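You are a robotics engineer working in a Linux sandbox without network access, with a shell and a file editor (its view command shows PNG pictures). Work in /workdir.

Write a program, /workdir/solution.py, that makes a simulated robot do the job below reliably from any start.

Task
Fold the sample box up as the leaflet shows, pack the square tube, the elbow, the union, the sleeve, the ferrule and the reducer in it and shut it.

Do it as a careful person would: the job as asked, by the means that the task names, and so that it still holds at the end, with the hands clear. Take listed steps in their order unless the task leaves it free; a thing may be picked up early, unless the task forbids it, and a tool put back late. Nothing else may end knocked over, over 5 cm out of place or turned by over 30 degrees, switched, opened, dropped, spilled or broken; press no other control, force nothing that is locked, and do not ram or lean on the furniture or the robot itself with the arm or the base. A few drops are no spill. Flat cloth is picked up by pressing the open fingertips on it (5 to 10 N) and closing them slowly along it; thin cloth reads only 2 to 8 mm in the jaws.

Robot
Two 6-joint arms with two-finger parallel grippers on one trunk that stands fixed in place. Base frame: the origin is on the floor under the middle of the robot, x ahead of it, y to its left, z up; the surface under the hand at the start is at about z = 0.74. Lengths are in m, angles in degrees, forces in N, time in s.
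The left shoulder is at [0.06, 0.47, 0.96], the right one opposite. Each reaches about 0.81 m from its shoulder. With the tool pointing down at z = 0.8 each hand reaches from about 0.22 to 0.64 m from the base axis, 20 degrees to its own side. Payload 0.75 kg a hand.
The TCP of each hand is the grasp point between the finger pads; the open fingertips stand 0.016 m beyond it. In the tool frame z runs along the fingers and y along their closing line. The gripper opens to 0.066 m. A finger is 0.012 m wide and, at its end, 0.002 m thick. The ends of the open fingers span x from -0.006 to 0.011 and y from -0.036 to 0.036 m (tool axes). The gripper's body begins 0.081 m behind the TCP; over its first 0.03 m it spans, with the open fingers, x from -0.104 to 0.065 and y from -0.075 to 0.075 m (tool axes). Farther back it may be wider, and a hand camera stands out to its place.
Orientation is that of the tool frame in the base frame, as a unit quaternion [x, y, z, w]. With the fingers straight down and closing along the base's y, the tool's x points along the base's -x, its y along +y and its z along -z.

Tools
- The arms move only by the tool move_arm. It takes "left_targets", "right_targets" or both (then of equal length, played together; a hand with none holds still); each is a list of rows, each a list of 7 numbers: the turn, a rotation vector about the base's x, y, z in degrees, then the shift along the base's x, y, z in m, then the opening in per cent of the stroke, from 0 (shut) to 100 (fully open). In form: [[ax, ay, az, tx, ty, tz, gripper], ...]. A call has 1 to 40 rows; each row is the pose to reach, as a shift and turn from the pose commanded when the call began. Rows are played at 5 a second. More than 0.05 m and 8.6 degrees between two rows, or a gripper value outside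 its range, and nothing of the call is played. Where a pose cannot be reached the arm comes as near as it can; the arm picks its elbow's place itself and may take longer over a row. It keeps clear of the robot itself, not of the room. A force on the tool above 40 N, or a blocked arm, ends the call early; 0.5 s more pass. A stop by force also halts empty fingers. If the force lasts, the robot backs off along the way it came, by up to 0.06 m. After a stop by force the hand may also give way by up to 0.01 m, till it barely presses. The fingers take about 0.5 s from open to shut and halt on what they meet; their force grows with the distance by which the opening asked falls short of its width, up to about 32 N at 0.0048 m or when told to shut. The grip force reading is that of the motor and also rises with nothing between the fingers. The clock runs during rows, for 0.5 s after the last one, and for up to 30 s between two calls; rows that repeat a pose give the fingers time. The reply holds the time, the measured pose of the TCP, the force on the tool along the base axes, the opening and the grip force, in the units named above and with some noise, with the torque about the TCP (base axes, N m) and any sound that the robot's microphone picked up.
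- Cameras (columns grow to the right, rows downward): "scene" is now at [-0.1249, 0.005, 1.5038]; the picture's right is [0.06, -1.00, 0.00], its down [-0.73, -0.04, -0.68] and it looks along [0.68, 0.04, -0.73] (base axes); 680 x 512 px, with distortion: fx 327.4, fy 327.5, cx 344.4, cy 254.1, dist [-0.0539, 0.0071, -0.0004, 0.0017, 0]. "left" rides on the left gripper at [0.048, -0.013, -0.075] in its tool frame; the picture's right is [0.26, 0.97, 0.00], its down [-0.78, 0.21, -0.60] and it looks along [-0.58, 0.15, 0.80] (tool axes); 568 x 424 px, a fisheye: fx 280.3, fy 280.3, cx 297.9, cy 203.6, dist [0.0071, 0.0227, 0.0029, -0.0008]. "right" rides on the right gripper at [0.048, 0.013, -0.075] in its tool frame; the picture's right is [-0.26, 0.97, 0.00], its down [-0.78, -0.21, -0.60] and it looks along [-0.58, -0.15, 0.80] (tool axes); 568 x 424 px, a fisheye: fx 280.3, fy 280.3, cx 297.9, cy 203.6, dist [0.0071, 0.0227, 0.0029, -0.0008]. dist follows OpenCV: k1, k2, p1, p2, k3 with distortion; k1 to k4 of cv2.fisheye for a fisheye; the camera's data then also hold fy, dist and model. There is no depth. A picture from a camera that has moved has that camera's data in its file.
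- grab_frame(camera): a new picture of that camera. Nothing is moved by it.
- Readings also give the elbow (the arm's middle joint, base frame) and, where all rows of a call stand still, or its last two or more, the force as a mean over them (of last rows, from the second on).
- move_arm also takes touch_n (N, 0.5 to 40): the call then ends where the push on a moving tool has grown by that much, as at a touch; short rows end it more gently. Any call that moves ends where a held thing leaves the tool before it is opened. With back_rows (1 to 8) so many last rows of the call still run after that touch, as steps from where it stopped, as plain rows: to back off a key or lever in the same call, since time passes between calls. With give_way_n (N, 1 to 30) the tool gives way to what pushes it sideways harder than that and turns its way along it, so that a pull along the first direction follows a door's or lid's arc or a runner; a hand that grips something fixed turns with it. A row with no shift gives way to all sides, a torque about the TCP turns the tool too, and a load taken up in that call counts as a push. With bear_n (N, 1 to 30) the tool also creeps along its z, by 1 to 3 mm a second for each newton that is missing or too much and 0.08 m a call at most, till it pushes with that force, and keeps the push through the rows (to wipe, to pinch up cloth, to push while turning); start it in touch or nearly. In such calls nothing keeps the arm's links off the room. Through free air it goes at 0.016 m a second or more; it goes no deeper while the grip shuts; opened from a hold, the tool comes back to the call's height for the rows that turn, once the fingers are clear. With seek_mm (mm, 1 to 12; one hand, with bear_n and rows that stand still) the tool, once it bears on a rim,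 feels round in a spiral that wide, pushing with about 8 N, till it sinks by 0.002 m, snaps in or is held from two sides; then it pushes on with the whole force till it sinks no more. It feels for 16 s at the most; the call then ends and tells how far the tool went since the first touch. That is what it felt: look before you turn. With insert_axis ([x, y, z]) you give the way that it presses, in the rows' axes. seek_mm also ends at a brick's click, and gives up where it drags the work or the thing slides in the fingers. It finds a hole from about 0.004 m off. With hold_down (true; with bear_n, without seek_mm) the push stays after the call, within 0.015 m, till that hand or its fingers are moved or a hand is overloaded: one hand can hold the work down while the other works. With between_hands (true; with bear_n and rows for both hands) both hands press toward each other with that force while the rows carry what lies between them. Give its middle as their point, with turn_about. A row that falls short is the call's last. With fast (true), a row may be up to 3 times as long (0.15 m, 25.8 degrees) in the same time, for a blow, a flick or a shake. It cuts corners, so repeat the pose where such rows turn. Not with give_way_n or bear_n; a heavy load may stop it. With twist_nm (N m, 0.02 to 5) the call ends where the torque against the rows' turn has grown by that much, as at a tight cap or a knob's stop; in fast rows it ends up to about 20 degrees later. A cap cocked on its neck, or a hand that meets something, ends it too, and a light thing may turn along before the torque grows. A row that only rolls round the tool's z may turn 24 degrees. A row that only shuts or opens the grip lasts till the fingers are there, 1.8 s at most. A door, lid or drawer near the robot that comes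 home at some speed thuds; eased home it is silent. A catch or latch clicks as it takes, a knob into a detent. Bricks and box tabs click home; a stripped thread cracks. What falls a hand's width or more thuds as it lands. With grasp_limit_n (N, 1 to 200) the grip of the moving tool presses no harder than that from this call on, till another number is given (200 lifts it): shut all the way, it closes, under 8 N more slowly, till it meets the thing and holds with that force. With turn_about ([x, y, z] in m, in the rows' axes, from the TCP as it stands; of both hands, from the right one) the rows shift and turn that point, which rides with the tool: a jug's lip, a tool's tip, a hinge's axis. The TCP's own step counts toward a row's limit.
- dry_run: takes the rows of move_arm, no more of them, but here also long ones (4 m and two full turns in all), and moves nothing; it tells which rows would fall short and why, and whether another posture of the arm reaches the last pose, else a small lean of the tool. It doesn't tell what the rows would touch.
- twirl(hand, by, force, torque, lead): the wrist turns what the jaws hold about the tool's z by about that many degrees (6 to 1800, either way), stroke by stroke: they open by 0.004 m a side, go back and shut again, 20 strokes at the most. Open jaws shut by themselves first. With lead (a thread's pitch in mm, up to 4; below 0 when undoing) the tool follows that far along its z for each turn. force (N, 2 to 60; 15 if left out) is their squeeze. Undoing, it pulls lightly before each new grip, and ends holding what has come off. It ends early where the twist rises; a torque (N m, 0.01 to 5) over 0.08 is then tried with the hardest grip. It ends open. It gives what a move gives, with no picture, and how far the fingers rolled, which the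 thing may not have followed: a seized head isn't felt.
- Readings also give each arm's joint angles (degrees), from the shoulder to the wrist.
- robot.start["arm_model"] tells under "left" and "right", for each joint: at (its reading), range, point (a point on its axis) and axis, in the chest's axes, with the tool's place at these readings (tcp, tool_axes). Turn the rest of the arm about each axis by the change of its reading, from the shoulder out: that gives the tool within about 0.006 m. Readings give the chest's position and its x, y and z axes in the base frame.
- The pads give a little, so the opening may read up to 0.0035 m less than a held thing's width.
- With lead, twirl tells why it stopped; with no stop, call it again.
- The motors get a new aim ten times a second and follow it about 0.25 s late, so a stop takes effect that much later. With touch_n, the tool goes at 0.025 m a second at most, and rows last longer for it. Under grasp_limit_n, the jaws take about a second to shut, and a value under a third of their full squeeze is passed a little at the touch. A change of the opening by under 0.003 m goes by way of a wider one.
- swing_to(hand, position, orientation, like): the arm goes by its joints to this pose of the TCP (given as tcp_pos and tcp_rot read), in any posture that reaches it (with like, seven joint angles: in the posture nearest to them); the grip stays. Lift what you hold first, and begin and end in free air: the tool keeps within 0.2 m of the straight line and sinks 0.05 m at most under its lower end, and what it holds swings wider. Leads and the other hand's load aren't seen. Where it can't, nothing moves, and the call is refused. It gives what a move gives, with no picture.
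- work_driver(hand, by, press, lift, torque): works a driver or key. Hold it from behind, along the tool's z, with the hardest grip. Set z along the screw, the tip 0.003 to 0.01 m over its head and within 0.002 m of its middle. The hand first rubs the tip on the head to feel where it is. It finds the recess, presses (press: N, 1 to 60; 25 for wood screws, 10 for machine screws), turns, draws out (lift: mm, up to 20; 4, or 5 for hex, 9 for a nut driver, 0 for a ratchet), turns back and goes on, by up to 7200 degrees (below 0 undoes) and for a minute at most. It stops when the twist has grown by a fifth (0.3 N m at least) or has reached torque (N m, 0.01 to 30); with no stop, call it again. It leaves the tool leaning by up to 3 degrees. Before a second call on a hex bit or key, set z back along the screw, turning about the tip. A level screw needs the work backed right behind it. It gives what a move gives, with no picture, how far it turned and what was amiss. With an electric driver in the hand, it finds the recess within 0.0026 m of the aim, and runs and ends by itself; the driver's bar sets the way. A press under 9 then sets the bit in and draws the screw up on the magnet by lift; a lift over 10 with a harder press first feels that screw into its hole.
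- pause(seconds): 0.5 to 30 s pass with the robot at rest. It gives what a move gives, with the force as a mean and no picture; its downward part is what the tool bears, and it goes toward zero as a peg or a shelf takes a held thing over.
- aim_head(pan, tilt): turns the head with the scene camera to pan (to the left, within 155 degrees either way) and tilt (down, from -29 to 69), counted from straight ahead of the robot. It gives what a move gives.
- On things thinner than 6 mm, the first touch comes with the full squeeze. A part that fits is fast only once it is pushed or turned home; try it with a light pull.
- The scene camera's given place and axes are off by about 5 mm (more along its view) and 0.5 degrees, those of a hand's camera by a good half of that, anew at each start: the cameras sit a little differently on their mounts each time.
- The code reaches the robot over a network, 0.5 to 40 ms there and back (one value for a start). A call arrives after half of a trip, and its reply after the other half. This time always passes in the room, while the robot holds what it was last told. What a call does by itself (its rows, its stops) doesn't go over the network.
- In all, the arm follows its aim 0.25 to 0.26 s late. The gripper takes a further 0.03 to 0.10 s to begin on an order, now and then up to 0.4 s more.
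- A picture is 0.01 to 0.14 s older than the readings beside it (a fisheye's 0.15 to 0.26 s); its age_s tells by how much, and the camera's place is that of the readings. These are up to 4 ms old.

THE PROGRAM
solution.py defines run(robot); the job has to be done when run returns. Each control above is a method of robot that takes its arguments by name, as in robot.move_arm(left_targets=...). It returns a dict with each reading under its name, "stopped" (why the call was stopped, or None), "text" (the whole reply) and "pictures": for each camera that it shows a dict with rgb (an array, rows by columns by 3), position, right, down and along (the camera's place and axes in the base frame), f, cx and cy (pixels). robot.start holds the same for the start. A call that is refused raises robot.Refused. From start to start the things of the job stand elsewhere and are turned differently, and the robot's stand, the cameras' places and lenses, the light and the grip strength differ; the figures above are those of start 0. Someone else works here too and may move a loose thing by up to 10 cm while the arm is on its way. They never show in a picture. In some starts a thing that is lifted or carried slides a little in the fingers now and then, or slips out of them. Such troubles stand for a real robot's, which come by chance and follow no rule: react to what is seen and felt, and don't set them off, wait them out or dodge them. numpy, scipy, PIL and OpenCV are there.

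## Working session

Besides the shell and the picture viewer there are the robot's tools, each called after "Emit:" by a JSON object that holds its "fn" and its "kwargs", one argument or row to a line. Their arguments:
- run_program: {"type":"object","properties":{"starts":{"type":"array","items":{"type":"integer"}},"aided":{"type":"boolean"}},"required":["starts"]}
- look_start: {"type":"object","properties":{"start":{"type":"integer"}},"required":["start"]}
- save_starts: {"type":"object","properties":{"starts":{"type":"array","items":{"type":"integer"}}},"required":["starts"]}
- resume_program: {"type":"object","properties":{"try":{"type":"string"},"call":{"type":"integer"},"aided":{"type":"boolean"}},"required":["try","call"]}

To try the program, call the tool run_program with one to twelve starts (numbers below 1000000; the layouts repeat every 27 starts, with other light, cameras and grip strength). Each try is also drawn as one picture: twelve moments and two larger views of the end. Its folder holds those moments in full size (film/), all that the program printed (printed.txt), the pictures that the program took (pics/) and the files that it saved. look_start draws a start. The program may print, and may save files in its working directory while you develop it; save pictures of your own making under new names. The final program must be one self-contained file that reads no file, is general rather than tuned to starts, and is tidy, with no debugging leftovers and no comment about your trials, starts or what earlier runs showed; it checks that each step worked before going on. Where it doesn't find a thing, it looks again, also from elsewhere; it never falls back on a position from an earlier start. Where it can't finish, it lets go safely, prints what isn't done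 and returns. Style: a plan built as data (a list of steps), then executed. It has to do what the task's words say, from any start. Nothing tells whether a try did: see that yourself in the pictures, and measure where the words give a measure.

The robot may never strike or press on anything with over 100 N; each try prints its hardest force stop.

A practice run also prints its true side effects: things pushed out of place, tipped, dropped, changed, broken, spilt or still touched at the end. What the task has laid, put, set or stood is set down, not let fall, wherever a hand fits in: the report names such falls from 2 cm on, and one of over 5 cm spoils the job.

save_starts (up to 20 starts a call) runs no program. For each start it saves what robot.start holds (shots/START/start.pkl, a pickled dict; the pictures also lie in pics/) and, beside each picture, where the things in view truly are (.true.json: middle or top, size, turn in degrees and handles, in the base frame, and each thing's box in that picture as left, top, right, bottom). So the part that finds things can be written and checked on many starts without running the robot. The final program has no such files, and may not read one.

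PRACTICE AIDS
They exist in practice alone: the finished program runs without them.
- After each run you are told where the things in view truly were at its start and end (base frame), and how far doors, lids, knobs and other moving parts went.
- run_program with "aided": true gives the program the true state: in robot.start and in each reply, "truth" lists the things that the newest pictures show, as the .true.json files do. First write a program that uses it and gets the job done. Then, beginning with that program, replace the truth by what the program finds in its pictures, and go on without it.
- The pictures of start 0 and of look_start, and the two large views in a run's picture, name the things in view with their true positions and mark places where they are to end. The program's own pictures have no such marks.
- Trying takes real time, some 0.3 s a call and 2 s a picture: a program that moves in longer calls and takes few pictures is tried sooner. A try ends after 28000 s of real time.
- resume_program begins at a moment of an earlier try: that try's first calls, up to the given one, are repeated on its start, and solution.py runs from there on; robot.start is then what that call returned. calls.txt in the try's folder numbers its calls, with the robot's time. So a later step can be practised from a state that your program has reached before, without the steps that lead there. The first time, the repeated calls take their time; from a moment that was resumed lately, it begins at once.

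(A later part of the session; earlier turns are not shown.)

```bash
cd /workdir; ls; wc -l src/*; ls runs | tail -5
```

```text
exp
keep
pics
runs
shots
solution.py
src
start0
tools
   173 src/a_geom.py
   184 src/b_arm.py
   219 src/c_box.py
   148 src/d_rig.py
    52 src/e_calib.py
   208 src/f_parts.py
    68 src/f_track.py
   553 src/g_job.py
   194 src/h_pack.py
    71 src/y_plan.py
    10 src/z_run.py
  1880 total
091_start23
092_start14
092_start18
092_start20
092_start23
```

```bash
cd /workdir; cat src/g_job.py
```

```text
# ---------------------------------------------------------------- hand poses

def springs_to(angle):
    """Where a crease comes to rest that was folded this far."""
    return 0.6 * max(angle - 15, 0)


def jaws(arm, place, closing, tilt=0.0, lean=0.0):
    """Tool axes with the jaws closing along a level direction, the hand tilted out that way and leant toward its arm."""
    ahead = np.cross(Z, closing)
    ahead = ahead * np.sign(ahead @ (place - arm.shoulder))
    return rot(np.cross(Z, closing) * np.radians(tilt)) @ leaning(bearing(ahead), lean)


def least_lean(arm, place):
    """How far the hand has to lean to reach a place on the table with some room to spare."""
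    return np.degrees(np.arcsin(np.clip((np.linalg.norm((place - arm.shoulder)[:2]) - 0.55) / 0.2, 0, 1)))


def fingertip_at(point, axes, side, gap, facing=Z):
    """The tool pose that puts one fingertip, the one toward side (None for both), on a point of a surface."""
    finger = 0 if side is None else np.sign(axes[:, 1] @ side)
    corner = TIP + X * 0.005 * np.clip(-8 * axes[:, 0] @ facing, -1, 1) + Y * finger * gap / 2
    return frame(point - axes @ corner, axes)


def raised(pose, height):
    return frame(Z * height) @ pose


class Arc:
    """Way points for the finger that turns a panel of some width about its crease, from lying flat toward out.

    The hand tilts out by the three tilts as the panel passes 10, 45 and 80 degrees. It pushes at radius from the crease.
    """

    def __init__(self, arm, hinge, out, width, lean=0.0, tilts=(6, 14, 14), radius=None):
        self.arm, self.hinge, self.out, self.width, self.lean, self.tilts = arm, hinge, out, width, lean, tilts
        self.radius, self.tip = radius or width - 0.013, None

    def way(self, degrees, radius=None, turning=0.0, down=0.0, press=0.0):
        """The forces are square to the panel, downward and along the panel."""
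        along = self.out * np.cos(np.radians(degrees)) + Z * np.sin(np.radians(degrees))
        behind = self.out * np.sin(np.radians(degrees)) - Z * np.cos(np.radians(degrees))
        axes = jaws(self.arm, self.hinge, self.out, np.interp(degrees, (10, 45, 80), self.tilts), np.interp(degrees, (30, 100), (0, self.lean)))
        gap = np.interp(degrees, (95, 135), (STROKE, 0.025))
        point = self.hinge + along * (radius or self.radius) + behind * CARD / 2
        return Way(fingertip_at(point, axes, self.out, gap), gap, -behind * turning - Z * down - along * press)

    def rock(self, degrees, off, press=0.0, down=0.0, nip=0.0):
        """Puts one fingertip on the panel's edge and the other on the card inside the crease, both off outward by off.

        Below 0 degrees the first one is on the table and the second is still in the air.
        """
        angle = np.radians(degrees)
        outer = self.width * (self.out * np.cos(angle) + Z * max(np.sin(angle), 0)) - Z * CARD / 2
        across = outer - self.out * (self.width - STROKE) - Z * (CARD / 2 + self.width * max(-np.sin(angle), 0))
        axes = jaws(self.arm, self.hinge, self.out, -np.degrees(np.arctan2(across[2], across @ self.out)))
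        gap = min(np.linalg.norm(across), STROKE)
        self.tip = self.hinge + outer + self.out * off
        return Way(fingertip_at(self.tip, axes, self.out, gap, axes[:, 2]), gap - nip, -self.out * press - Z * down)

    def miss(self):
        """How far the outer fingertip is from where the last rocking way point puts it."""
        pose = self.arm.pose
        return apply(pose, TIP + Y * np.sign(pose[:3, 1] @ self.out) * self.arm.gap / 2) - self.tip


# ---------------------------------------------------------------- the job

FAR, NEAR, FRONT, BACK = 1, -1, -1, 1


class Job:
    """The folding and packing. Places on the box are given as u (away from the robot), v (toward the lid) and height."""

    def __init__(self, robot):
        self.rig = Rig(robot)
        self.box = self.table = self.flip = self.front = self.rear = None

    def at(self, u, v, z=0.0):
        return apply(self.box.pose, (self.flip * u, v, z))

    def toward(self, u, v, z=0.0):
        return self.box.pose[:3, :3] @ (self.flip * u, v, z)

    def named(self, panel, u):
        return panel if panel in PANELS else panel + "-+"[self.flip * u > 0]

    def park(self):
        """Takes both hands out of the head camera's view of the table."""
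        self.rig.play({arm: self.route(arm, frame((0.3, 0.46 * arm.sign, 1.05), leaning(0, 0)), STROKE, 0.24)
                       for arm in self.rig.arms.values()}, rest=2)

    def calibrate(self):
        """Finds the flat blank and uses it as the pattern by which arms and cameras are calibrated."""
        rig = self.rig
        for arm in rig.arms.values():
            rig.swing(arm, rig.posture(arm, frame((0.3, 0.46 * arm.sign, 1.05), leaning(0, 0))))
        rig.note(rig.robot.aim_head(pan=0, tilt=55))
        rig.scene_error = np.eye(4)
        pose = find_box(rig.look("scene"), Box(frame((0.4, 0, TABLE + CARD / 2))), range(0, 360, 3))
        if pose is None:
            raise Trouble("the flat box was not found")
        pictures = {side: [] for side in rig.arms}
        for x, y, z, yaw, lean, roll in VIEWS:
            rig.play({arm: rig.glide(arm, rig.posture(arm, frame((x, y * arm.sign + pose[1, 3] / 2, z),
                                                                 leaning(yaw * arm.sign, lean, roll * arm.sign))))
                      for arm in rig.arms.values()}, rest=2)
            for side in rig.arms:
                pictures[side].append(rig.look(side))
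        self.park()
        scene = rig.look("scene")
        again = find_box(scene, Box(pose), range(-9, 10, 3))
        if again is None or apart(pose, again)[0] > 0.008 or apart(pose, again)[1] > 4:
            raise Trouble("the flat box was moved")
        pose, counts = fit_arms(rig.arms, pictures, pose)
        seen, _, share = fit_view(scene, Box(pose), (6, 4, 3, 2, 2))
        if min(counts.values()) < 4 or share < 0.6:
            raise Trouble("the arms could not be calibrated")
        rig.scene_error, self.box = pose @ inverse(seen), Box(pose)
        scene.pose = rig.scene_error @ scene.pose
        self.table = find_table(scene)
        self.flip = 1 if pose[1, 1] > 0 else -1
        self.front, self.rear = (rig.arms[side] for side in ("right", "left")[::self.flip])

    def lifted(self, arm, pose, gap, height):
        """A tool pose raised till the hand is this high over the table and clear of the box, and leant if it is too far then."""
        hand, tops = apply(pose, hand_skin(gap)), self.box.surface() if self.box else np.zeros((1, 3))
        over = tops[:, 2] + 0.018 - hand[:, 2:] - 2 * np.maximum(cdist(hand[:, :2], tops[:, :2]) - 0.015, 0)
        pose = raised(pose, max(over.max(), TABLE + height - hand[:, 2].min(), 0))
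        for _ in range(20):
            if np.linalg.norm(pose[:3, 3] - 0.2 * pose[:3, 2] - arm.shoulder) > 0.585:
                pose = turn(np.cross(pose[:3, 3] - arm.shoulder, Z), 2, pose[:3, 3]) @ pose
        return pose

    def route(self, arm, pose, gap, height, via=()):
        """Rows that go up, across and down to a pose, with the fingertips at least this high over the table on the way."""
        rig = self.rig

        def lifted(pose, gap):
            return self.lifted(arm, pose, gap, height)

        if arm.lost:
            rig.move(arm, [Way(raised(lifted(arm.goal, arm.opening), 0.02))], 0.1)
            rig.swing(arm, arm.q)
        first, last, routes = lifted(arm.goal, arm.opening), lifted(pose, gap), []
        for aside in (0, 0.05, 0.1):
            shift = frame(Y * arm.sign * aside)
            rows = rig.trace(arm, [Way(first)] + [Way(shift @ first)] * bool(aside), 0.12)
            for stop in [*via, shift @ last]:
                across = rig.glide(arm, rig.posture(arm, lifted(stop, gap), rows[-1][0]), gap, rows[-1][0])
                rows += [(arm.solve(lifted(arm.true_pose(q), gap), q)[0], *rest) for q, *rest in across]
            routes.append(rows + rig.trace(arm, [Way(last)] * bool(aside) + [Way(pose, gap)], 0.12, rows[-1]))
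            if rig.room(arm, routes[-1]) > min(0.02, rig.room(arm, [routes[-1][0], routes[-1][-1]]) - 0.003):
                return routes[-1]
        return max(routes, key=lambda rows: rig.room(arm, rows))

    def travel(self, arm, pose, gap, height=0.09, via=()):
        """Takes a hand to a pose. The other one makes room first, unless it holds the work."""
        rig, other = self.rig, self.rig.other(arm)
        for _ in range(3):
            if not other.push.any() and rig.room(arm, [(rig.posture(arm, at), gap, 0) for at in (pose, self.lifted(arm, pose, gap, height))]) < 0.04:
                rig.play({other: self.route(other, frame(Y * other.sign * 0.08) @ other.goal, other.opening, height)}, rest=0)
        rig.play({arm: self.route(arm, pose, gap, height, via)})

    def stand_by(self, *arms, height=0.09):
        """Takes hands back to where their cameras overlook the box."""
        tracks = {}
        for arm in arms:
            other = self.rig.other(arm)
            v = -0.16 if arm is self.front else 0.2
            if other.push.any() and arm is self.rear:
                v = max(v, apply(inverse(self.box.pose), other.goal[:3, 3])[1] + 0.17)
            place = self.at(-0.05, v, 0.15)
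            pose = frame(place, leaning(bearing(self.at(0, 0) - place) - 15 * arm.sign, 5))
            tracks[arm] = self.route(arm, self.lifted(arm, pose, STROKE, height), STROKE, height)
        self.rig.play(tracks, rest=2)

    def track(self, folds=(), spans=(24, 16, 10, 6, 3, 2)):
        """Measures the box with all cameras, and looks for it all over the table if it isn't where it was."""
        pictures, folds = [self.rig.look(camera) for camera in ("scene", "left", "right")], dict(folds)
        box, share = fit_creases(pictures, self.box, folds, spans)
        pose = find_box(pictures[0], box, range(-60, 61, 3)) if share < 0.7 else None
        if pose is not None:
            box, share = max((box, share), fit_creases(pictures, Box(pose, self.box.angles), folds, spans), key=lambda fit: fit[1])
        if share < 0.5:
            raise Trouble("the box does not look as it should")
        self.box = box

    def release(self):
        """Ends all pressing and pinching."""
        self.rig.squeeze = FULL_SQUEEZE
        for arm in self.rig.arms.values():
            if arm.push.any() or arm.opening < max(arm.gap - 0.002, 0.02):
                self.rig.move(arm, [Way(arm.goal), Way(arm.goal, np.clip(arm.gap + 0.012, 0.025, STROKE))], rest=2)

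    def press(self, arm, u, v, gap=STROKE, lean=35, force=14):
        """Holds the card down with both fingertips."""
        place = self.at(u, v, CARD / 2)
        pose = fingertip_at(place, jaws(arm, place, self.toward(1, 0), 0, lean), None, gap)
        self.travel(arm, raised(pose, 0.012), gap)
        self.rig.move(arm, [Way(pose), Way(pose, push=-Z * force)], 0.03)

    def shove(self, target, height):
        """Presses on the card with both shut hands and carries it toward a pose."""
        def touch(arm, spot, pose):
            place = apply(pose, spot)
            return fingertip_at(place, leaning(bearing(place - arm.shoulder), max(least_lean(arm, place), 10)), None, 0)

        def awkward(arm, spot):
            places = [apply(pose, spot) for pose in (self.box.pose, target)]
            return (sum(max(least_lean(arm, place) - 20, 0) / 100 + 8 * max(0.32 - place[0], 0) for place in places)
                    + abs(spot[0]) - abs(spot[1]))

        rig, flat = self.rig, self.box.angles["top"] < 20
        spots = {arm: min((np.array([u, v, CARD / 2]) for u in np.linspace(-1, 1, 5) * (0.065 if flat else 0.03) for v in along),
                          key=lambda spot: awkward(arm, spot))
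                 for arm, along in ((self.front, (-0.11, -0.15) if flat else (-0.02,)), (self.rear, (0.11, 0.17) if flat else (0.21,)))}
        distance, angle = apart(self.box.pose, target)
        count = int(max(distance / 0.01, angle / 2.5)) + 1
        rig.play({arm: self.route(arm, raised(touch(arm, spot, self.box.pose), 0.008), 0, height) for arm, spot in spots.items()})
        rig.play({arm: rig.trace(arm, [Way(touch(arm, spot, self.box.pose), push=-Z * 5)], 0.025) for arm, spot in spots.items()})
        tracks = {}
        for arm, spot in spots.items():
            drag = 2.5 * unit(apply(target, spot) - apply(self.box.pose, spot)) - Z * 5
            ways = [Way(touch(arm, spot, blend(self.box.pose, target, step / count)), push=drag) for step in range(count + 1)]
            end = ways[-1].pose
            tracks[arm] = rig.trace(arm, ways + [ways[-1], Way(end, push=-Z * 5), Way(end), Way(raised(end, 0.03))], 0.1)
        rig.play(tracks)
        self.box.pose = blend(self.box.pose, target, 0.85)

    def square(self, x, y, inset=0.0):
        """The pose of a box that lies square, at x or as far in from the table's edge as inset, and y toward its front."""
        return frame((max(x, self.table[0, 0] + inset), y * self.front.sign, TABLE + CARD / 2)) @ turn(Z, 90 - 90 * self.flip)

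    def slide(self, x, y, inset=0.0, v=0.0):
        """Slides the box into place. It has to be truest at v."""
        target, overshoot = self.square(x, y, inset), 1.15
        for attempt in range(10):
            distance, angle = apart(self.box.pose, target)
            if abs(self.at(0, v)[0] - target[0, 3]) < 0.007 and distance < 0.014 and angle < 3.5:
                return self.stand_by(self.front, self.rear) if attempt else None
            overshoot += 0.5 * (distance < 0.007)
            self.shove(blend(self.box.pose, target, min(overshoot, 0.09 / distance, 18 / angle)), 0.01 if attempt else 0.09)
            self.track(spans=(40, 28, 18, 10, 6, 3, 2))
        raise Trouble("the box could not be slid into place")

    def feel(self, arc, ways, direction):
        """Moves in touch with the work, and corrects the arc's place in one direction by how far the finger is held off."""
        self.rig.move(arc.arm, ways, 0.03, rest=2)
        change = direction @ arc.miss()
        arc.hinge = arc.hinge + direction * change
        return change

    def meet_edge(self, arc, down):
        """Draws a finger over the table toward a flat panel, and tells whether its edge stops it."""
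        for _ in range(2):
            self.feel(arc, [arc.rock(-6, 0.01, down=down + 1)], Z)
        self.feel(arc, [arc.rock(-6, 0, down + 2.5, down)], arc.out)
        return any(self.feel(arc, [arc.rock(-6, 0, down + 1.5, down)], arc.out) > -0.0035 for _ in range(2))

    def pry_edge(self, arc, last):
        """Rocks the hand over onto its other finger, pinches, and tells whether the edge comes along up to an angle."""
        self.feel(arc, [arc.rock(a, 0, 3.5, 12) for a in (-6, 0, 6)], Z)
        self.rig.squeeze = 10
        for a in np.linspace(6, last, round(last / 9)):
            self.feel(arc, [arc.rock(a, 0, 4, 13, 0.011)] * (1 + (a == 6)), Z)
< truncated lines 271-310 >
...    self.stand_by(self.rig.other(arc.arm))

    def fold_side(self, u):
        self.press(self.rear, -0.02 * u, 0.027, 0.045, 45)
        arc = Arc(self.front, self.at(0.101 * u, -0.055), self.toward(u, 0), 0.0543, 25)
        self.fold_over(arc, self.box.angles[self.named("side", u)], 166, 13)

    def hold_side(self, arm, u, v):
        """Pinches a side wall from above and holds it just short of upright."""
        place = self.at(0.1035 * u, v, 0.034)
        pose = fingertip_at(place, jaws(arm, place, self.toward(u, 0), 4, 38), None, 0)
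        self.travel(arm, pose, 0.034)
        self.rig.move(arm, [Way(pose, 0.008), Way(pose, 0), Way(pose, 0, -Z * 2)], rest=3)

    def fold_ear(self, u, v):
        """Sweeps an ear round with one finger and creases it against its side wall between both."""
        arm, other = (self.front, self.rear) if v < 0 else (self.rear, self.front)
        name = self.named("front ear" if v < 0 else "back ear", u)
        self.hold_side(other, u, 0.055 if v < 0 else -0.036)
        tilt = np.clip(least_lean(arm, self.at(0.135 * u, 0.1 * v)) - 10, 0, 10)
        axes, height, wall = jaws(arm, self.at(0, 0), self.toward(1, 0), -tilt, 27), 0.027, 0.103

        def way(degrees):
            cos, sin = np.cos(np.radians(degrees)), np.sin(np.radians(degrees))
            clear = np.interp(degrees, (0, 90, 130), (0.014, 0.004, 0.002))
            across = wall - 0.034 * sin + clear * cos
            gap = max(wall + 0.01 - across, 0.006)
            return Way(fingertip_at(self.at(u * across, v * (0.0722 + 0.034 * cos + clear * sin), height), axes, self.toward(-u, 0), gap), gap)

        first = min(self.box.angles[name], 60) - 22
        self.travel(arm, way(first).pose, way(first).gap)
        squeeze = fingertip_at(self.at(u * (wall + CARD / 2), v * 0.044, height), axes, self.toward(u, 0), 0.008)
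        self.rig.move(arm, [way(a) for a in np.linspace(first, 150, 11)[1:]] + [Way(squeeze, 0.008)], 0.05, rest=3)
        self.rig.move(arm, [way(a) for a in (150, 125, 100, 75)], 0.06)
        self.release()
        self.stand_by(arm, other)

    def slanted_finger(self, u, v, z, tilt, push=(0, 0, 0)):
        """The way point that puts the front hand's lower fingertip on a place, with the hand tilted toward the robot."""
        tip, near = self.at(u, v, z), self.toward(-1, 0)
        return Way(fingertip_at(tip, jaws(self.front, tip, near, tilt), near, STROKE), STROKE, push)

    def under_inner(self, crease, radius, degrees, force=0.0):
        """The way point at which the inner wall's near edge rests on the slanted finger, at radius from a crease."""
        cos, sin = np.cos(np.radians(degrees)), np.sin(np.radians(degrees))
        return self.slanted_finger(-0.084, crease - radius * cos - 0.01, max(radius * sin - 0.012, 0.002), 50, force * self.toward(0.4, sin, cos))

    def open_front(self):
        """Tips the box so that a finger gets under its front from the side, and bends that up till it stays off the table."""
        rig, front, rear = self.rig, self.front, self.rear
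        self.hold_side(rear, NEAR, 0.03)
        hold = rear.goal
        self.travel(front, self.slanted_finger(-0.104, -0.21, 0.003, 38).pose, STROKE)
        rig.move(rear, [Way(raised(hold, 0.024))], rest=2)
        rig.move(front, [self.slanted_finger(-0.104, -0.165, 0.003, 38), self.under_inner(-0.0746, 0.08, 0)], 0.05)
        rig.move(rear, [Way(hold, 0, -Z * 4)])
        rig.move(front, [self.under_inner(-0.0746, 0.08, a, 1) for a in (15, 28, 41)], 0.04, rest=2)
        rig.move(front, [self.under_inner(-0.0746, 0.08, a) for a in (25, 0)] + [self.under_inner(-0.2, 0, 0)])
        self.release()
        self.stand_by(front, rear)
        self.track({"front": 14})
        if self.box.angles["front"] < 9:
            raise Trouble("the front stays on the table")

    def start_inner(self):
        """Bends the inner wall up with the front wall held flat. Pushed close to its two creases, it gives at the outer one."""
        rig, front, rear = self.rig, self.front, self.rear
        if self.box.angles["front"] < 10:
            self.open_front()
        clear, place = self.under_inner(-0.2, 0, 0), self.at(-0.003, -0.106, CARD / 2)
        pin = fingertip_at(place, jaws(rear, place, self.toward(1, 0), 0, 45), None, 0)
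        self.travel(front, clear.pose, STROKE)
        rig.move(front, [self.under_inner(-0.1288, 0.026, 0)], 0.04)
        self.travel(rear, raised(pin, 0.014), 0)
        rig.play({rear: rig.trace(rear, [Way(raised(pin, 0.007)), Way(pin, 0, self.toward(-1.5, 0, -9)), Way(pin, 0, self.toward(-1.5, 0, -14))], 0.02),
                  front: rig.trace(front, [self.under_inner(-0.1288, 0.026, 0, force) for force in (0, 0, 1, 2, 3)], 0.02)})
        rig.move(front, [self.under_inner(-0.1288, 0.026, a, 3) for a in range(40, 116, 15)], 0.035, rest=2)
        rig.move(front, [self.under_inner(-0.1288, 0.026, a) for a in (90, 60, 30)] + [clear])
        self.release()
        self.stand_by(front, rear)

    def crease_inner(self):
        self.press(self.rear, 0, 0.045, 0.02, 42)
        self.fold_over(Arc(self.front, self.at(0, -0.131), self.toward(0, -1), 0.054), 45, 170, 3)

    def roll_front(self):
        """Stands the front wall up with one finger, while the other rolls the inner wall over the ears."""
        self.press(self.rear, 0, 0.045, 0.02, 42, 15)
        self.track()
        self.rig.clicks = 0
        arm, out, u, now = self.front, self.toward(0, -1), 0.012, self.box.angles["front"]
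        arc = Arc(arm, self.at(u, -0.0746), out, 0.055, tilts=(35, 35, 45))

        def grip(degrees):
            corner = self.at(u, -0.0746 - 0.0542 * np.cos(np.radians(degrees)), 0.0542 * np.sin(np.radians(degrees)))
            axes = jaws(arm, corner, out, -degrees / 6)
            return fingertip_at(corner - 0.03 * axes[:, 2], axes, None, 0)

        def span(outer, inner, inward, down=0.0):
            """Puts the fingertips on two places, each given as distance inside the wall's crease and height."""
            across = np.subtract(inner, outer)
            axes, gap = jaws(arm, arc.hinge, out, np.degrees(np.arctan2(across[1], across[0]))), np.linalg.norm(across)
            return Way(fingertip_at(self.at(u, outer[0] - 0.0746, outer[1]), axes, out, gap), gap, -out * inward - Z * down)

        if now < 13:
            self.travel(arm, grip(0), 0.04)
            self.rig.move(arm, [Way(grip(0), 0.008), Way(grip(0), 0)], rest=3)
            self.rig.move(arm, [Way(grip(a), 0, Z * 2) for a in (15, 30, 45)] + [Way(grip(25), 0)], 0.04)
            self.rig.move(arm, [Way(arm.goal, STROKE), arc.way(4, 0.07)], 0.05)
        else:
            self.travel(arm, arc.way(max(now - 25, 4), 0.07).pose, STROKE)
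        ways = [arc.way(a, 0.042, 2 * (a > 10)) for a in (6, 20, 35, 50, 65) if a > now - 25]
        ways += [span(outer, np.add(outer, STROKE * 0.707), 2) for outer in ((-0.006, 0.042), (-0.002, 0.042))]
        self.rig.move(arm, ways, 0.035)
        self.rig.move(arm, [span((-0.002, 0.042), (0.028, 0.072), 2)], rest=3)
        ways = []
        for share in np.linspace(0, 1, 8):
            down, radius = np.radians(-10 + 95 * share), 0.03 + 0.005 * share
            ways.append(span((-0.002 + 0.001 * share, max(0.041 - 0.028 * share, 0.02)),
                             (0.002 + 0.003 * share + radius * np.cos(down), 0.055 - radius * np.sin(down)), 2 - 2 * share, 2 * np.cos(down)))
        self.rig.steer(arm, ways)
        self.seat_tabs(u)
        self.stand_by(arm, self.rear)

    def seat_tabs(self, u):
        """Squeezes the double wall and rocks the jaws, till the inner wall's tabs click into their slots.

        Rocking outward lifts tabs that drag on the floor, rocking inward draws them down.
        """
        rig, arm, out = self.rig, self.front, self.toward(0, -1)

        def pinch(tilt, width, gap):
            place = self.at(u, -0.0754 + width / 2, 0.014)
            return Way(fingertip_at(place, jaws(arm, place, out, tilt), None, 0), gap)

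        width = arm.gap
        for _ in range(7):
            if rig.clicks >= 2:
                break
            first, last = (-6, 10) if width > 0.009 else (4, -9)
            rig.move(arm, [pinch(first, width, width + 0.005)])
            rig.move(arm, [pinch(first, width, 0)], rest=2)
            rig.move(arm, [pinch(last, 0.006, 0)], 0.04)
            width = arm.gap
            rig.move(arm, [pinch(last, width, width + 0.005)])
        rig.move(arm, [pinch(3, width, 0.04)])

    def fold_wing(self, u):
        self.press(self.front, -0.018 * u, 0.156, 0.045, 45)
        arc = Arc(self.rear, self.at(0.0975 * u, 0.238), self.toward(u, 0), 0.0465, 25)
        self.fold_over(arc, self.box.angles[self.named("wing", u)], 174, 5)

    def fold_flap(self):
        self.press(self.front, 0, 0.165, 0.02, 45)
        self.fold_over(Arc(self.rear, self.at(0, 0.2705), self.toward(0, 1), 0.0465, 0, (6, 14, 32)), self.box.angles["flap"], 112, 0)

    def on_lid(self, panel, distance, back, lid, flap=0.0):
        """A point on the outside of the lid or its flap, and the way that it faces, with their creases at these angles."""
        pose = self.box.changed({"back": back, "lid": lid, "flap": flap}).frames()[panel]
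        return apply(pose, PANELS[panel][1] + Y * distance - Z * CARD / 2), -pose[:3, 2]

    def rear_finger(self, point, tilt, gap, push=(0, 0, 0)):
        """The way point that puts the rear hand's leading finger on a point, with the other one behind and below it."""
        return Way(fingertip_at(point, jaws(self.rear, point, self.toward(0, 1), tilt), self.toward(0, -1), gap), gap, push)

    def under_lid(self, degrees):
        """The way point from which the rear hand holds the lid's end up at this angle, on the back of its finger."""
        tilt = np.interp(degrees, (30, 75), (35, 45))
        slope = np.radians(max(degrees, 113 - tilt))
        end = self.on_lid("lid", 0.142, min(degrees, 90), max(degrees - 90, 0))[0]
        return self.rear_finger(end - 0.022 * self.toward(0, np.cos(slope), np.sin(slope)), tilt, 0)

    def swing_lid(self, last):
        """Gets the rear hand under the lid's end and pushes it up to an angle."""
        first = np.clip(self.box.angles["back"] + self.box.angles["lid"] - 10, 11, last)
        self.travel(self.rear, frame(self.toward(0, 0.045)) @ self.under_lid(first).pose, 0)
        self.rig.move(self.rear, [self.under_lid(a) for a in np.linspace(first, last, 14)], 0.09)

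    def lift_lid(self):
        """Carries the flat lid off the table by its flap."""
        def pinch(back, tilt, gap, pull=0.0):
            point = self.on_lid("flap", 0.024, back, back / 6, 90 - tilt - back * 7 / 6)[0]
            return Way(fingertip_at(point, jaws(self.rear, point, self.toward(0, 1), tilt), None, 0), gap, pull * unit(point - self.at(0, 0.0746)))

        self.travel(self.rear, pinch(0, 22, 0).pose, STROKE)
        self.rig.move(self.rear, [pinch(0, 22, 0.008), pinch(0, 22, 0)], rest=3)
        self.rig.move(self.rear, [pinch(a, 22 - a / 2, 0, 2) for a in np.linspace(0, 60, 8)], 0.06)
        self.rig.move(self.rear, [pinch(a, 22 - a, 0) for a in np.linspace(50, 20, 4)] + [pinch(20, 2, STROKE)], 0.08)
        self.box.angles |= {"back": 35, "lid": 0}
        self.stand_by(self.rear)
        self.box.angles["back"] = 0
        self.track({"back": 19, "lid": 0})

    def lid_is_up(self):
        """Tells whether there is room for a finger under the lid's end."""
        return self.box.corners()["flap"][0, 2] > TABLE + 0.035

    def raise_back(self):
        """Stands the back wall up, while the front hand holds the tray by its front wall."""
        place = self.at(0.03, -0.0724, 0.024)
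        hold = fingertip_at(place, jaws(self.front, place, self.toward(0, -1), 4), None, 0)
        self.travel(self.front, hold, 0.04)
        self.rig.move(self.front, [Way(hold, 0.012), Way(hold, 0), Way(hold, 0, -Z * 2)], rest=3)
        if not self.lid_is_up():
            self.lift_lid()
        if not self.lid_is_up():
            raise Trouble("the lid stays on the table")
        self.swing_lid(112)
        self.rig.move(self.rear, [self.under_lid(a) for a in np.linspace(112, 28, 8)] + [Way(frame(self.toward(0, 0.045)) @ self.under_lid(28).pose)], 0.12)
        self.box.angles |= {"back": 32, "lid": 6}
        self.release()
        self.stand_by(self.front, self.rear)

    def shut_lid(self):
        """The rear hand brings the lid down and backs the box; the front one first stops it and then bends the flap in."""
        rig, front, rear, flap = self.rig, self.front, self.rear, self.box.angles["flap"]

        def span(lid, distance=0.055, back=0.0, down=0.0):
            point = self.on_lid("lid", distance, 90, lid)[0]
            across = (self.at(0, 0.076) - point) @ self.toward(0, 1)
            return self.rear_finger(point, np.degrees(np.arccos(np.clip(across / 0.062, 0.707, 1))), 0.062, self.toward(0, -back, -down))

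        def both_tips(point, facing, off=0.0, force=0.0):
            return Way(fingertip_at(point + facing * off, jaws(front, point, self.toward(1, 0), 0, 45), None, 0.05, facing), 0.05, -facing * force)

        def bend(lid, degrees, distance, off=0.0, force=0.0):
            return both_tips(*self.on_lid("flap", distance, 90, lid, degrees), off, force)

        wall = self.at(0, -0.0754, 0.035), self.toward(0, -1)
        self.travel(front, both_tips(*wall, 0.035).pose, 0.05)
        rig.move(front, [both_tips(*wall, 0.001)], 0.05)
        self.swing_lid(100)
        rig.move(rear, [span(a, s) for a, s in ((18, 0.11), (26, 0.085), (34, 0.06), (42, 0.055), (50, 0.055), (56, 0.055))], 0.06)
        rig.move(front, [both_tips(*wall, 0.06), Way(frame(self.toward(0, -0.03)) @ bend(56, flap, 0.036, 0.025).pose), bend(56, flap, 0.036, 0.012)], 0.1)
        rig.play({front: rig.trace(front, [bend(56, a, 0.036, force=2) for a in np.linspace(flap, 120, 7)], 0.05),
                  rear: rig.trace(rear, [span(56), span(56, back=1), span(56, back=2)], 0.05)})
        rig.play({front: rig.trace(front, [bend(a, 120, r, force=2) for a, r in zip(np.linspace(58, 78, 8), np.linspace(0.036, 0.014, 8))], 0.08),
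                  rear: rig.trace(rear, [span(a, back=2, down=2) for a in np.linspace(58, 78, 8)], 0.08)})
        rig.move(front, [Way(frame(self.toward(0, -0.03, 0.005)) @ front.goal), Way(frame(self.toward(0, -0.03, 0.04)) @ front.goal),
                         both_tips(*self.on_lid("lid", 0.125, 90, 78), 0.015)], 0.08)
        rig.play({front: rig.trace(front, [both_tips(*self.on_lid("lid", 0.125, 90, a), force=f) for a, f in ((78, 0), (84, 2), (90, 3), (90, 3.5))], 0.04),
                  rear: rig.trace(rear, [span(a) for a in (78, 78, 78, 84, 90)], 0.04)}, rest=3)
        rig.play({arm: rig.trace(arm, [Way(arm.goal), Way(frame(self.toward(0, 0.008 * (arm is rear), 0.03)) @ arm.goal)], 0.03) for arm in (front, rear)})
        self.stand_by(front, rear)
```

```bash
cd /workdir; sed -n 266,315p src/g_job.py
```

```text
        """Rocks the hand over onto its other finger, pinches, and tells whether the edge comes along up to an angle."""
        self.feel(arc, [arc.rock(a, 0, 3.5, 12) for a in (-6, 0, 6)], Z)
        self.rig.squeeze = 10
        for a in np.linspace(6, last, round(last / 9)):
            self.feel(arc, [arc.rock(a, 0, 4, 13, 0.011)] * (1 + (a == 6)), Z)
            if arc.miss() @ arc.out < -0.007:
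                return False
        return True

    def lift_edge(self, arc):
        """Bends a flat panel up till its edge stays off the table. A finger that rides over the edge bears down harder next."""
        rig, arm, first, down = self.rig, arc.arm, arc.hinge, 3
        self.travel(arm, raised(arc.rock(-6, 0.01).pose, 0.008), STROKE)
        for _ in range(6):
            before, met = arc.hinge, self.meet_edge(arc, down)
            held = met and self.pry_edge(arc, 25)
            if not met:
                arc.hinge, down = before + 0.003 * arc.out, min(down + 2, 8)
            rig.squeeze = FULL_SQUEEZE
            rig.move(arm, [Way(arm.goal), Way(raised(arm.goal, 0.004), STROKE), Way(raised(arc.rock(8, 0.01).pose, 0.006)),
                           Way(raised(arc.rock(-6, 0.01).pose, 0.005))], 0.06, rest=0)
            if held:
                return
            if np.linalg.norm(arc.hinge - first) > 0.02:
                break
        raise Trouble("an edge could not be lifted off the table")

    def push_over(self, arc, now, angle, force=0.0):
        """Folds a raised panel from the angle that it has now so far over that it springs back to the one that it needs."""
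        first = np.clip(now - 25, 1, 50)
        if apart(arc.arm.goal, arc.way(first).pose)[0] > 0.07:
            self.travel(arc.arm, arc.way(first, arc.width + 0.01).pose, STROKE)
        under = arc.width - 0.012 * np.tan(np.radians(arc.tilts[0]))
        ways = [arc.way(first, arc.width + 0.01)]
        ways += [arc.way(first + more, under - less, press=3 * (now < 25)) for more, less in ((0, 0), (14, 0.001), (29, 0.005))]
        ways += [arc.way(a, turning=2) for a in np.linspace(first + 46, angle, 10)]
        self.rig.move(arc.arm, ways + [arc.way(angle, down=force)], 0.035, rest=2)
        self.rig.move(arc.arm, [arc.way(a) for a in np.linspace(angle, springs_to(angle) - 20, 6)], 0.06)

    def fold_over(self, arc, now, angle, force):
        if now < 8:
            self.lift_edge(arc)
        self.push_over(arc, now, angle, force)
        self.stand_by(arc.arm)
        self.stand_by(self.rig.other(arc.arm))

    def fold_side(self, u):
        self.press(self.rear, -0.02 * u, 0.027, 0.045, 45)
        arc = Arc(self.front, self.at(0.101 * u, -0.055), self.toward(u, 0), 0.0543, 25)
        self.fold_over(arc, self.box.angles[self.named("side", u)], 166, 13)
```

```bash
cd /workdir; cat src/h_pack.py src/y_plan.py src/z_run.py
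```

```text
# ---------------------------------------------------------------- moving the parts

# Where each part fits into the tray with room for the fingers: x and y from its middle, and the turn.
SLOTS = {"square tube": (-0.047, 0.02, 42), "elbow": (0.01, 0.015, 51), "union": (0.058, 0.019, 0),
         "sleeve": (0.01, -0.028, -86), "ferrule": (0.058, -0.03, 90), "reducer": (-0.046, -0.033, 90)}
CARRY = 0.085


def spread(xs, ys, yaws):
    """Poses on the table at every combination of x, y and turn."""
    poses = np.array([turn(Z, yaw) for yaw in yaws])[None, None].repeat(len(xs), 0).repeat(len(ys), 1)
    poses[..., 0, 3], poses[..., 1, 3], poses[..., 2, 3] = np.array(xs)[:, None, None], np.array(ys)[:, None], TABLE
    return poses.reshape(-1, 4, 4)


def strain(arm, tools):
    """What speaks against these tool poses: a turned wrist, a stretched or cramped arm, the robot's own base."""
    wrist = (tools[:, :3, 3] - 0.2 * tools[:, :3, 2] - arm.shoulder)[:, :2]
    roll = np.abs(wrap(bearing(-tools[:, :2, 0].T) - bearing(wrist.T)))
    reach = np.linalg.norm(wrist, axis=1)
    nearest = (tools[:, 0, :3] @ hand_blocks(STROKE).reshape(-1, 3).T).min(1) + tools[:, 0, 3]
    return roll / 180 + 500 * np.maximum(reach - 0.572, 0) + 100 * ((roll > 160) | (reach > 0.59) | (reach < 0.17) | (nearest < 0.195))


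class Packer(Job):
    """Finds the parts and moves them, out of the way or into the box."""

    def __init__(self, robot):
        super().__init__(robot)
        self.parts, self.packed, self.missed, self.held = {}, {}, [], None

    def survey(self):
        """Finds the parts that are not packed yet with the head camera. For those that it misses, the hands look from above."""
        def search(camera):
            return [(score + 0.1 * (name in self.parts and apart(pose, self.parts[name])[0] < 0.02)
                     - 0.25 * sum(other == name and apart(pose, at)[0] < 0.02 for other, at in self.missed), pose, name)
                    for score, pose, name in search_table(self.rig.look(camera), KINDS.keys() - self.packed.keys(), self.table)]

        self.park()
        sights = search("scene")
        for x, y in ((self.box.pose[0, 3], 0), (0.4, 0.4), (0.58, 0.35), (0.52, 0.12)):
            for arm in self.rig.arms.values():
                if len(best_sights(sights, self.packed)) < len(KINDS):
                    self.overlook(arm, np.array([x, y * arm.sign or self.box.pose[1, 3], TABLE]))
                    sights += search(arm.side)
        found = best_sights(sights, self.packed)
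        self.parts |= found
        if len(found) < len(KINDS):
            raise Trouble("not found: " + ", ".join(name for name in KINDS if name not in found))

    def overlook(self, arm, place):
        """Takes a hand high over a place, where its camera looks down on it."""
        pose = frame(place + Z * 0.13, leaning(bearing(place - arm.shoulder), max(least_lean(arm, place), 15)))
        self.travel(arm, self.lifted(arm, pose, STROKE, 0.09), STROKE)
        self.rig.move(arm, [Way(arm.goal)])

    def in_box(self, name):
        return (np.abs(apply(inverse(self.box.pose), self.parts[name][:3, 3])[:2]) < (0.088, 0.062)).all()

    def in_the_way(self, points):
        """Which sets of points lie where the hands work, or where the flat box passes on its way there."""
        first = self.square(0.38, 0.1)
        passed = [corners + 0.01 * Z for share in np.linspace(0, 1, 12)
                  for corners in Box(blend(self.box.pose, first, share), self.box.angles).corners().values()]
        x, y = points[..., 0], points[..., 1] * self.front.sign
        return ((x < 0.61) & (y > -0.36) & (y < 0.32)).any(-1) | (Ground(passed).room(points * (1, 1, 0) + Z * TABLE) < 0.025)

    def clear(self):
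        """Sets those parts aside that are in the way of the folding, the ones that lie farthest out first."""
        for name in sorted(KINDS, key=lambda name: -abs(self.parts[name][1, 3])):
            if self.in_the_way(apply(self.parts[name], KINDS[name].points)):
                self.set_aside(name)

    def plan_move(self, name, places, costs, holds):
        """The cheapest way to move a part to one of some places: the arm, its grip, the part's turn in it and the place."""
        kind, pose = KINDS[name], self.parts[name]
        ground = Ground([piece for other, at in self.parts.items() if other != name for piece in KINDS[other].pieces(at)]
                        + list(self.box.corners().values()))

        def judge(arm, poses, hold, points, wanted):
            cost = strain(arm, poses @ hold)
            near = poses[cost < 100]
            room = ground.room(points @ near[:, :3, :3].transpose(0, 2, 1) + near[:, None, :3, 3])
            cost[cost < 100] += 1000 * np.maximum(wanted - room, 0) + 15 * (room == 0)
            return cost

        best = (100, None)
        for (lean, tilt), grip, arm in product(holds, kind.grips, self.rig.arms.values()):
            hold = grip.pose @ fingertip_at(Z * kind.height, rot(X * np.radians(tilt)) @ leaning(0, lean), None, 0)
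            turns = list(product(range(0, 360, kind.period or 15), grip.skews if len(holds) > 3 else (0,)))
            picks = np.array([pose @ turn(Z, sum(turned)) for turned in turns])
            taking = (judge(arm, picks, hold, apply(hold, hand_skin(kind.opening(0.02))), 0.006)
                      + np.abs(turns)[:, 1] / 4 + lean / 4 + abs(tilt) + grip.cost)
            if lean <= grip.lean and taking.min() + costs.min() < best[0]:
                leaving = costs + judge(arm, places, hold, np.vstack([kind.points[::2], apply(hold, hand_skin(kind.opening(0.008)))]), 0.005)
                if taking.min() + leaving.min() < best[0]:
                    best = (taking.min() + leaving.min(), (arm, hold, turns[taking.argmin()], places[leaving.argmin()]))
        return best[1]

    def sight(self, arm, name, distance, least=SURE):
        """Measures a part with the camera of the hand that is over it. Tells how far it lies from where it was thought to."""
        kind, before = KINDS[name], self.parts[name]
        score, pose = refine_part(self.rig.look(arm.side), kind, before, distance)
        if score < least:
            self.missed.append((name, before))
            raise Trouble(f"the {name} is not where it should be")
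        change = bearing((inverse(before) @ pose)[:3, 0])
        change = (change + kind.period / 2) % kind.period - kind.period / 2 if kind.period else 0
        self.parts[name] = frame(pose[:3, 3], (before @ turn(Z, change))[:3, :3])
        return apart(before, self.parts[name])

    def move_part(self, name, places, costs, holds):
        """Takes a close look at a part, grips it and sets it down in the best of some places. Tells whether it can."""
        rig, kind = self.rig, KINDS[name]
        for _ in range(3):
            move = self.plan_move(name, places, costs, holds)
            if move is None:
                return False
            arm, hold, turned, place = move
            self.travel(arm, raised(self.parts[name] @ turn(Z, sum(turned)) @ hold, 0.055), STROKE, 0.06)
            distance, angle = self.sight(arm, name, 0.05)
            if distance < 0.012 and angle < 15:
                break
        grip, gap = self.parts[name] @ turn(Z, sum(turned)) @ hold, STROKE if turned[1] else kind.opening(0.02)
        rig.move(arm, [Way(raised(grip, 0.035), gap), Way(grip, gap)], 0.05)
        self.held = name, arm, grip
        rig.move(arm, [Way(grip, kind.width + 0.004), Way(grip, 0)], rest=3)
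        self.check_hold()
        above = raised(place @ hold, CARRY - 0.01)
        self.travel(arm, above, 0, CARRY, self.round_lid(grip, above))
        self.check_hold()
        self.set_down(place @ hold)
        self.parts[name] = place
        self.sight(arm, name, 0.02, 0.35)
        return True

    def check_hold(self):
        name, arm, _ = self.held
        if arm.gap < 0.008:
            self.held = None
            raise Trouble(f"the {name} is not in the fingers")

    def set_down(self, pose):
        name, arm, _ = self.held
        self.rig.move(arm, [Way(raised(pose, 0.001))], 0.06, rest=2)
        self.rig.move(arm, [Way(arm.goal, min(max(arm.gap, KINDS[name].width) + 0.008, STROKE))], rest=3)
        self.held = None
        self.rig.move(arm, [Way(raised(pose, CARRY - 0.01))], 0.08, rest=2)

    def let_go(self):
        """Puts a part that is in the fingers back where it was taken, and frees both hands from the box."""
        if self.held and self.held[1].gap > 0.008:
            _, arm, grip = self.held
            self.travel(arm, raised(grip, 0.05), 0, CARRY)
            self.set_down(grip)
        self.held = None
        self.release()

    def round_lid(self, first, last):
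        """Stops that lead a loaded hand round the far side of the raised lid."""
        if self.box.angles["back"] < 12 or apply(inverse(self.box.pose), first[:3, 3])[1] < 0.1 or apply(inverse(self.box.pose), last[:3, 3])[1] > 0.1:
            return []
        stops = [self.at(0.19, 0.3, CARRY), self.at(0.18, 0.1, CARRY)]
        return [frame(stop, last[:3, :3]) for stop in stops]

    def set_aside(self, name):
        """Moves a part to a free place beside the box, within easy reach."""
        near, (low, high) = self.parts[name][:3, 3], self.table[:, 1]
        places = spread(np.arange(max(0.3, self.table[0, 0] + 0.06), 0.6, 0.02), np.arange(low + 0.055, high - 0.055, 0.02), range(0, 360, 30))
        places = places[(np.abs(places[:, 1, 3]) < 0.56) & (places[:, 1, 3] * near[1] > 0)]
        places = places[~self.in_the_way(1.2 * KINDS[name].points[::4] @ places[:, :3, :3].transpose(0, 2, 1) + places[:, None, :3, 3])]
        others = np.array([pose[:3, 3] for other, pose in self.parts.items() if other != name])
        costs = 200 * np.maximum(0.1 - cdist(places[:, :3, 3], others).min(1), 0) + 5 * np.linalg.norm(places[:, :3, 3] - near, axis=1)
        if not len(places) or not self.move_part(name, places, costs, [(lean, tilt) for tilt in (0, -8, 8) for lean in range(0, 46, 9)]):
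            raise Trouble(f"the {name} cannot be set aside")

    def pack(self, name):
        """Sets a part into the tray, as near to its slot as there is room. One that lies too far off is fetched nearer first."""
        x, y, yaw = SLOTS[name]
        steps = np.arange(-40, 41) * 0.004
        places = spread(x + steps[np.abs(x + steps) < 0.072], y + steps[np.abs(y + steps) < 0.045], yaw + np.arange(0, 360, 15))
        outline = KINDS[name].points[:, :2] @ places[:, :2, :2].transpose(0, 2, 1) + places[:, None, :2, 3]
        places = places[(np.abs(outline) < (0.087, 0.057)).all((1, 2))]
        costs = (400 * np.hypot(places[:, 0, 3] - x, places[:, 1, 3] - y)
                 + np.abs(wrap((bearing(places[:, :2, 0].T) - yaw) * (1 if name == "elbow" else 2))) / 40)
        places = frame(self.box.pose[:3, 3] - Z * (TABLE - CARD / 2)) @ turn(Z, bearing(self.toward(1, 0))) @ places
        for _ in range(2):
            if self.in_box(name) or self.move_part(name, places, costs, [(0, 0), (7, 0), (14, 0)]):
                self.packed[name] = self.parts[name]
                return
            self.set_aside(name)
        raise Trouble(f"the {name} cannot be set into the box")


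# ---------------------------------------------------------------- the plan

class Step:
    """One step of the plan: the action with its arguments, where the box has to lie for it, and how it leaves the creases.

    The sum of the first few folds (checked tells how many) has to show in the pictures to within slack degrees. Panels
    that come in pairs are on the side that the action's first argument gives.
    """

    def __init__(self, title, action, *arguments, place=None, folds=(), checked=1, slack=15):
        self.title, self.action, self.arguments, self.place = title, action, arguments, place
        self.folds, self.checked, self.slack = dict(folds), checked, slack

    def made(self, job):
        """Measures the creases and tells whether they are as this step should leave them."""
        folds = {job.named(name, *self.arguments[:1] or [0]): angle for name, angle in self.folds.items()}
        job.track(folds)
        return abs(sum(job.box.angles[name] - folds[name] for name in list(folds)[:self.checked])) < self.slack

    def attempt(self, job, again):
        if again and job.box:
            job.let_go()
            job.stand_by(job.front, job.rear)
            if self.folds and self.made(job):
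                return
            if not self.folds:
                job.track()
                job.survey()
        if self.place:
            job.slide(*self.place)
        self.action(job, *self.arguments)
        if self.folds and not self.made(job):
            raise Trouble("the fold is not as it should be")


SIDE = {"side": 85, "front ear": -25, "back ear": -25}
PLAN = [
    Step("measure the flat box", Job.calibrate),
    Step("find the parts", Packer.survey),
    Step("make room for folding", Packer.clear),
    Step("stand the far side wall up", Job.fold_side, FAR, place=(0.367, 0.1), folds=SIDE),
    Step("stand the near side wall up", Job.fold_side, NEAR, place=(0.413, 0, 0.176, -0.055), folds=SIDE),
    Step("fold the far front ear in", Job.fold_ear, FAR, FRONT, place=(0.405, 0.02), folds={"front ear": 90}, slack=20),
    Step("fold the near front ear in", Job.fold_ear, NEAR, FRONT, folds={"front ear": 90}, slack=20),
    Step("fold the far back ear in", Job.fold_ear, FAR, BACK, folds={"back ear": 90}, slack=20),
    Step("fold the near back ear in", Job.fold_ear, NEAR, BACK, folds={"back ear": 90}, slack=20),
    Step("bend the inner wall up", Job.start_inner, folds={"top": 55, "front": 6}, slack=25),
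    Step("crease the inner wall", Job.crease_inner, folds={"top": 85}, slack=17),
    Step("roll the front wall over the ears", Job.roll_front, folds={"front": 90, "top": 90, "inner": 90}, slack=8),
    Step("stand the far wing up", Job.fold_wing, FAR, place=(0.38, 0.075), folds={"wing": 94}),
    Step("stand the near wing up", Job.fold_wing, NEAR, place=(0.402, 0.1, 0.168, 0.234), folds={"wing": 94}),
    Step("crease the lid's flap", Job.fold_flap, place=(0.41, 0.1, 0, 0.228), folds={"flap": 58}, slack=20),
    Step("stand the back wall up", Job.raise_back, place=(0.35, 0, 0.07), folds={"back": 30, "lid": 4}, checked=2),
    Step("find the parts again", Packer.survey),
    *(Step(f"pack the {name}", Packer.pack, name) for name in KINDS),
    Step("shut the lid", Job.shut_lid, folds={"back": 90, "lid": 90, "flap": 88}, checked=2, slack=6),
]
TRIES = 4


def carry_out(job, step):
    """Tells whether a step was done within some tries."""
    for attempt in range(TRIES):
        try:
            step.attempt(job, again=attempt > 0)
            return True
        except (Trouble, job.rig.robot.Refused) as trouble:
            print(f"{step.title}: {trouble}")
    return False


def run(robot):
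    job = Packer(robot)
    for index, step in enumerate(PLAN):
        if not carry_out(job, step):
            print("Not done:", "; ".join(step.title for step in PLAN[index:]))
            break
    carry_out(job, Step("let go", Packer.let_go))
    carry_out(job, Step("take the hands away", Job.park))
```

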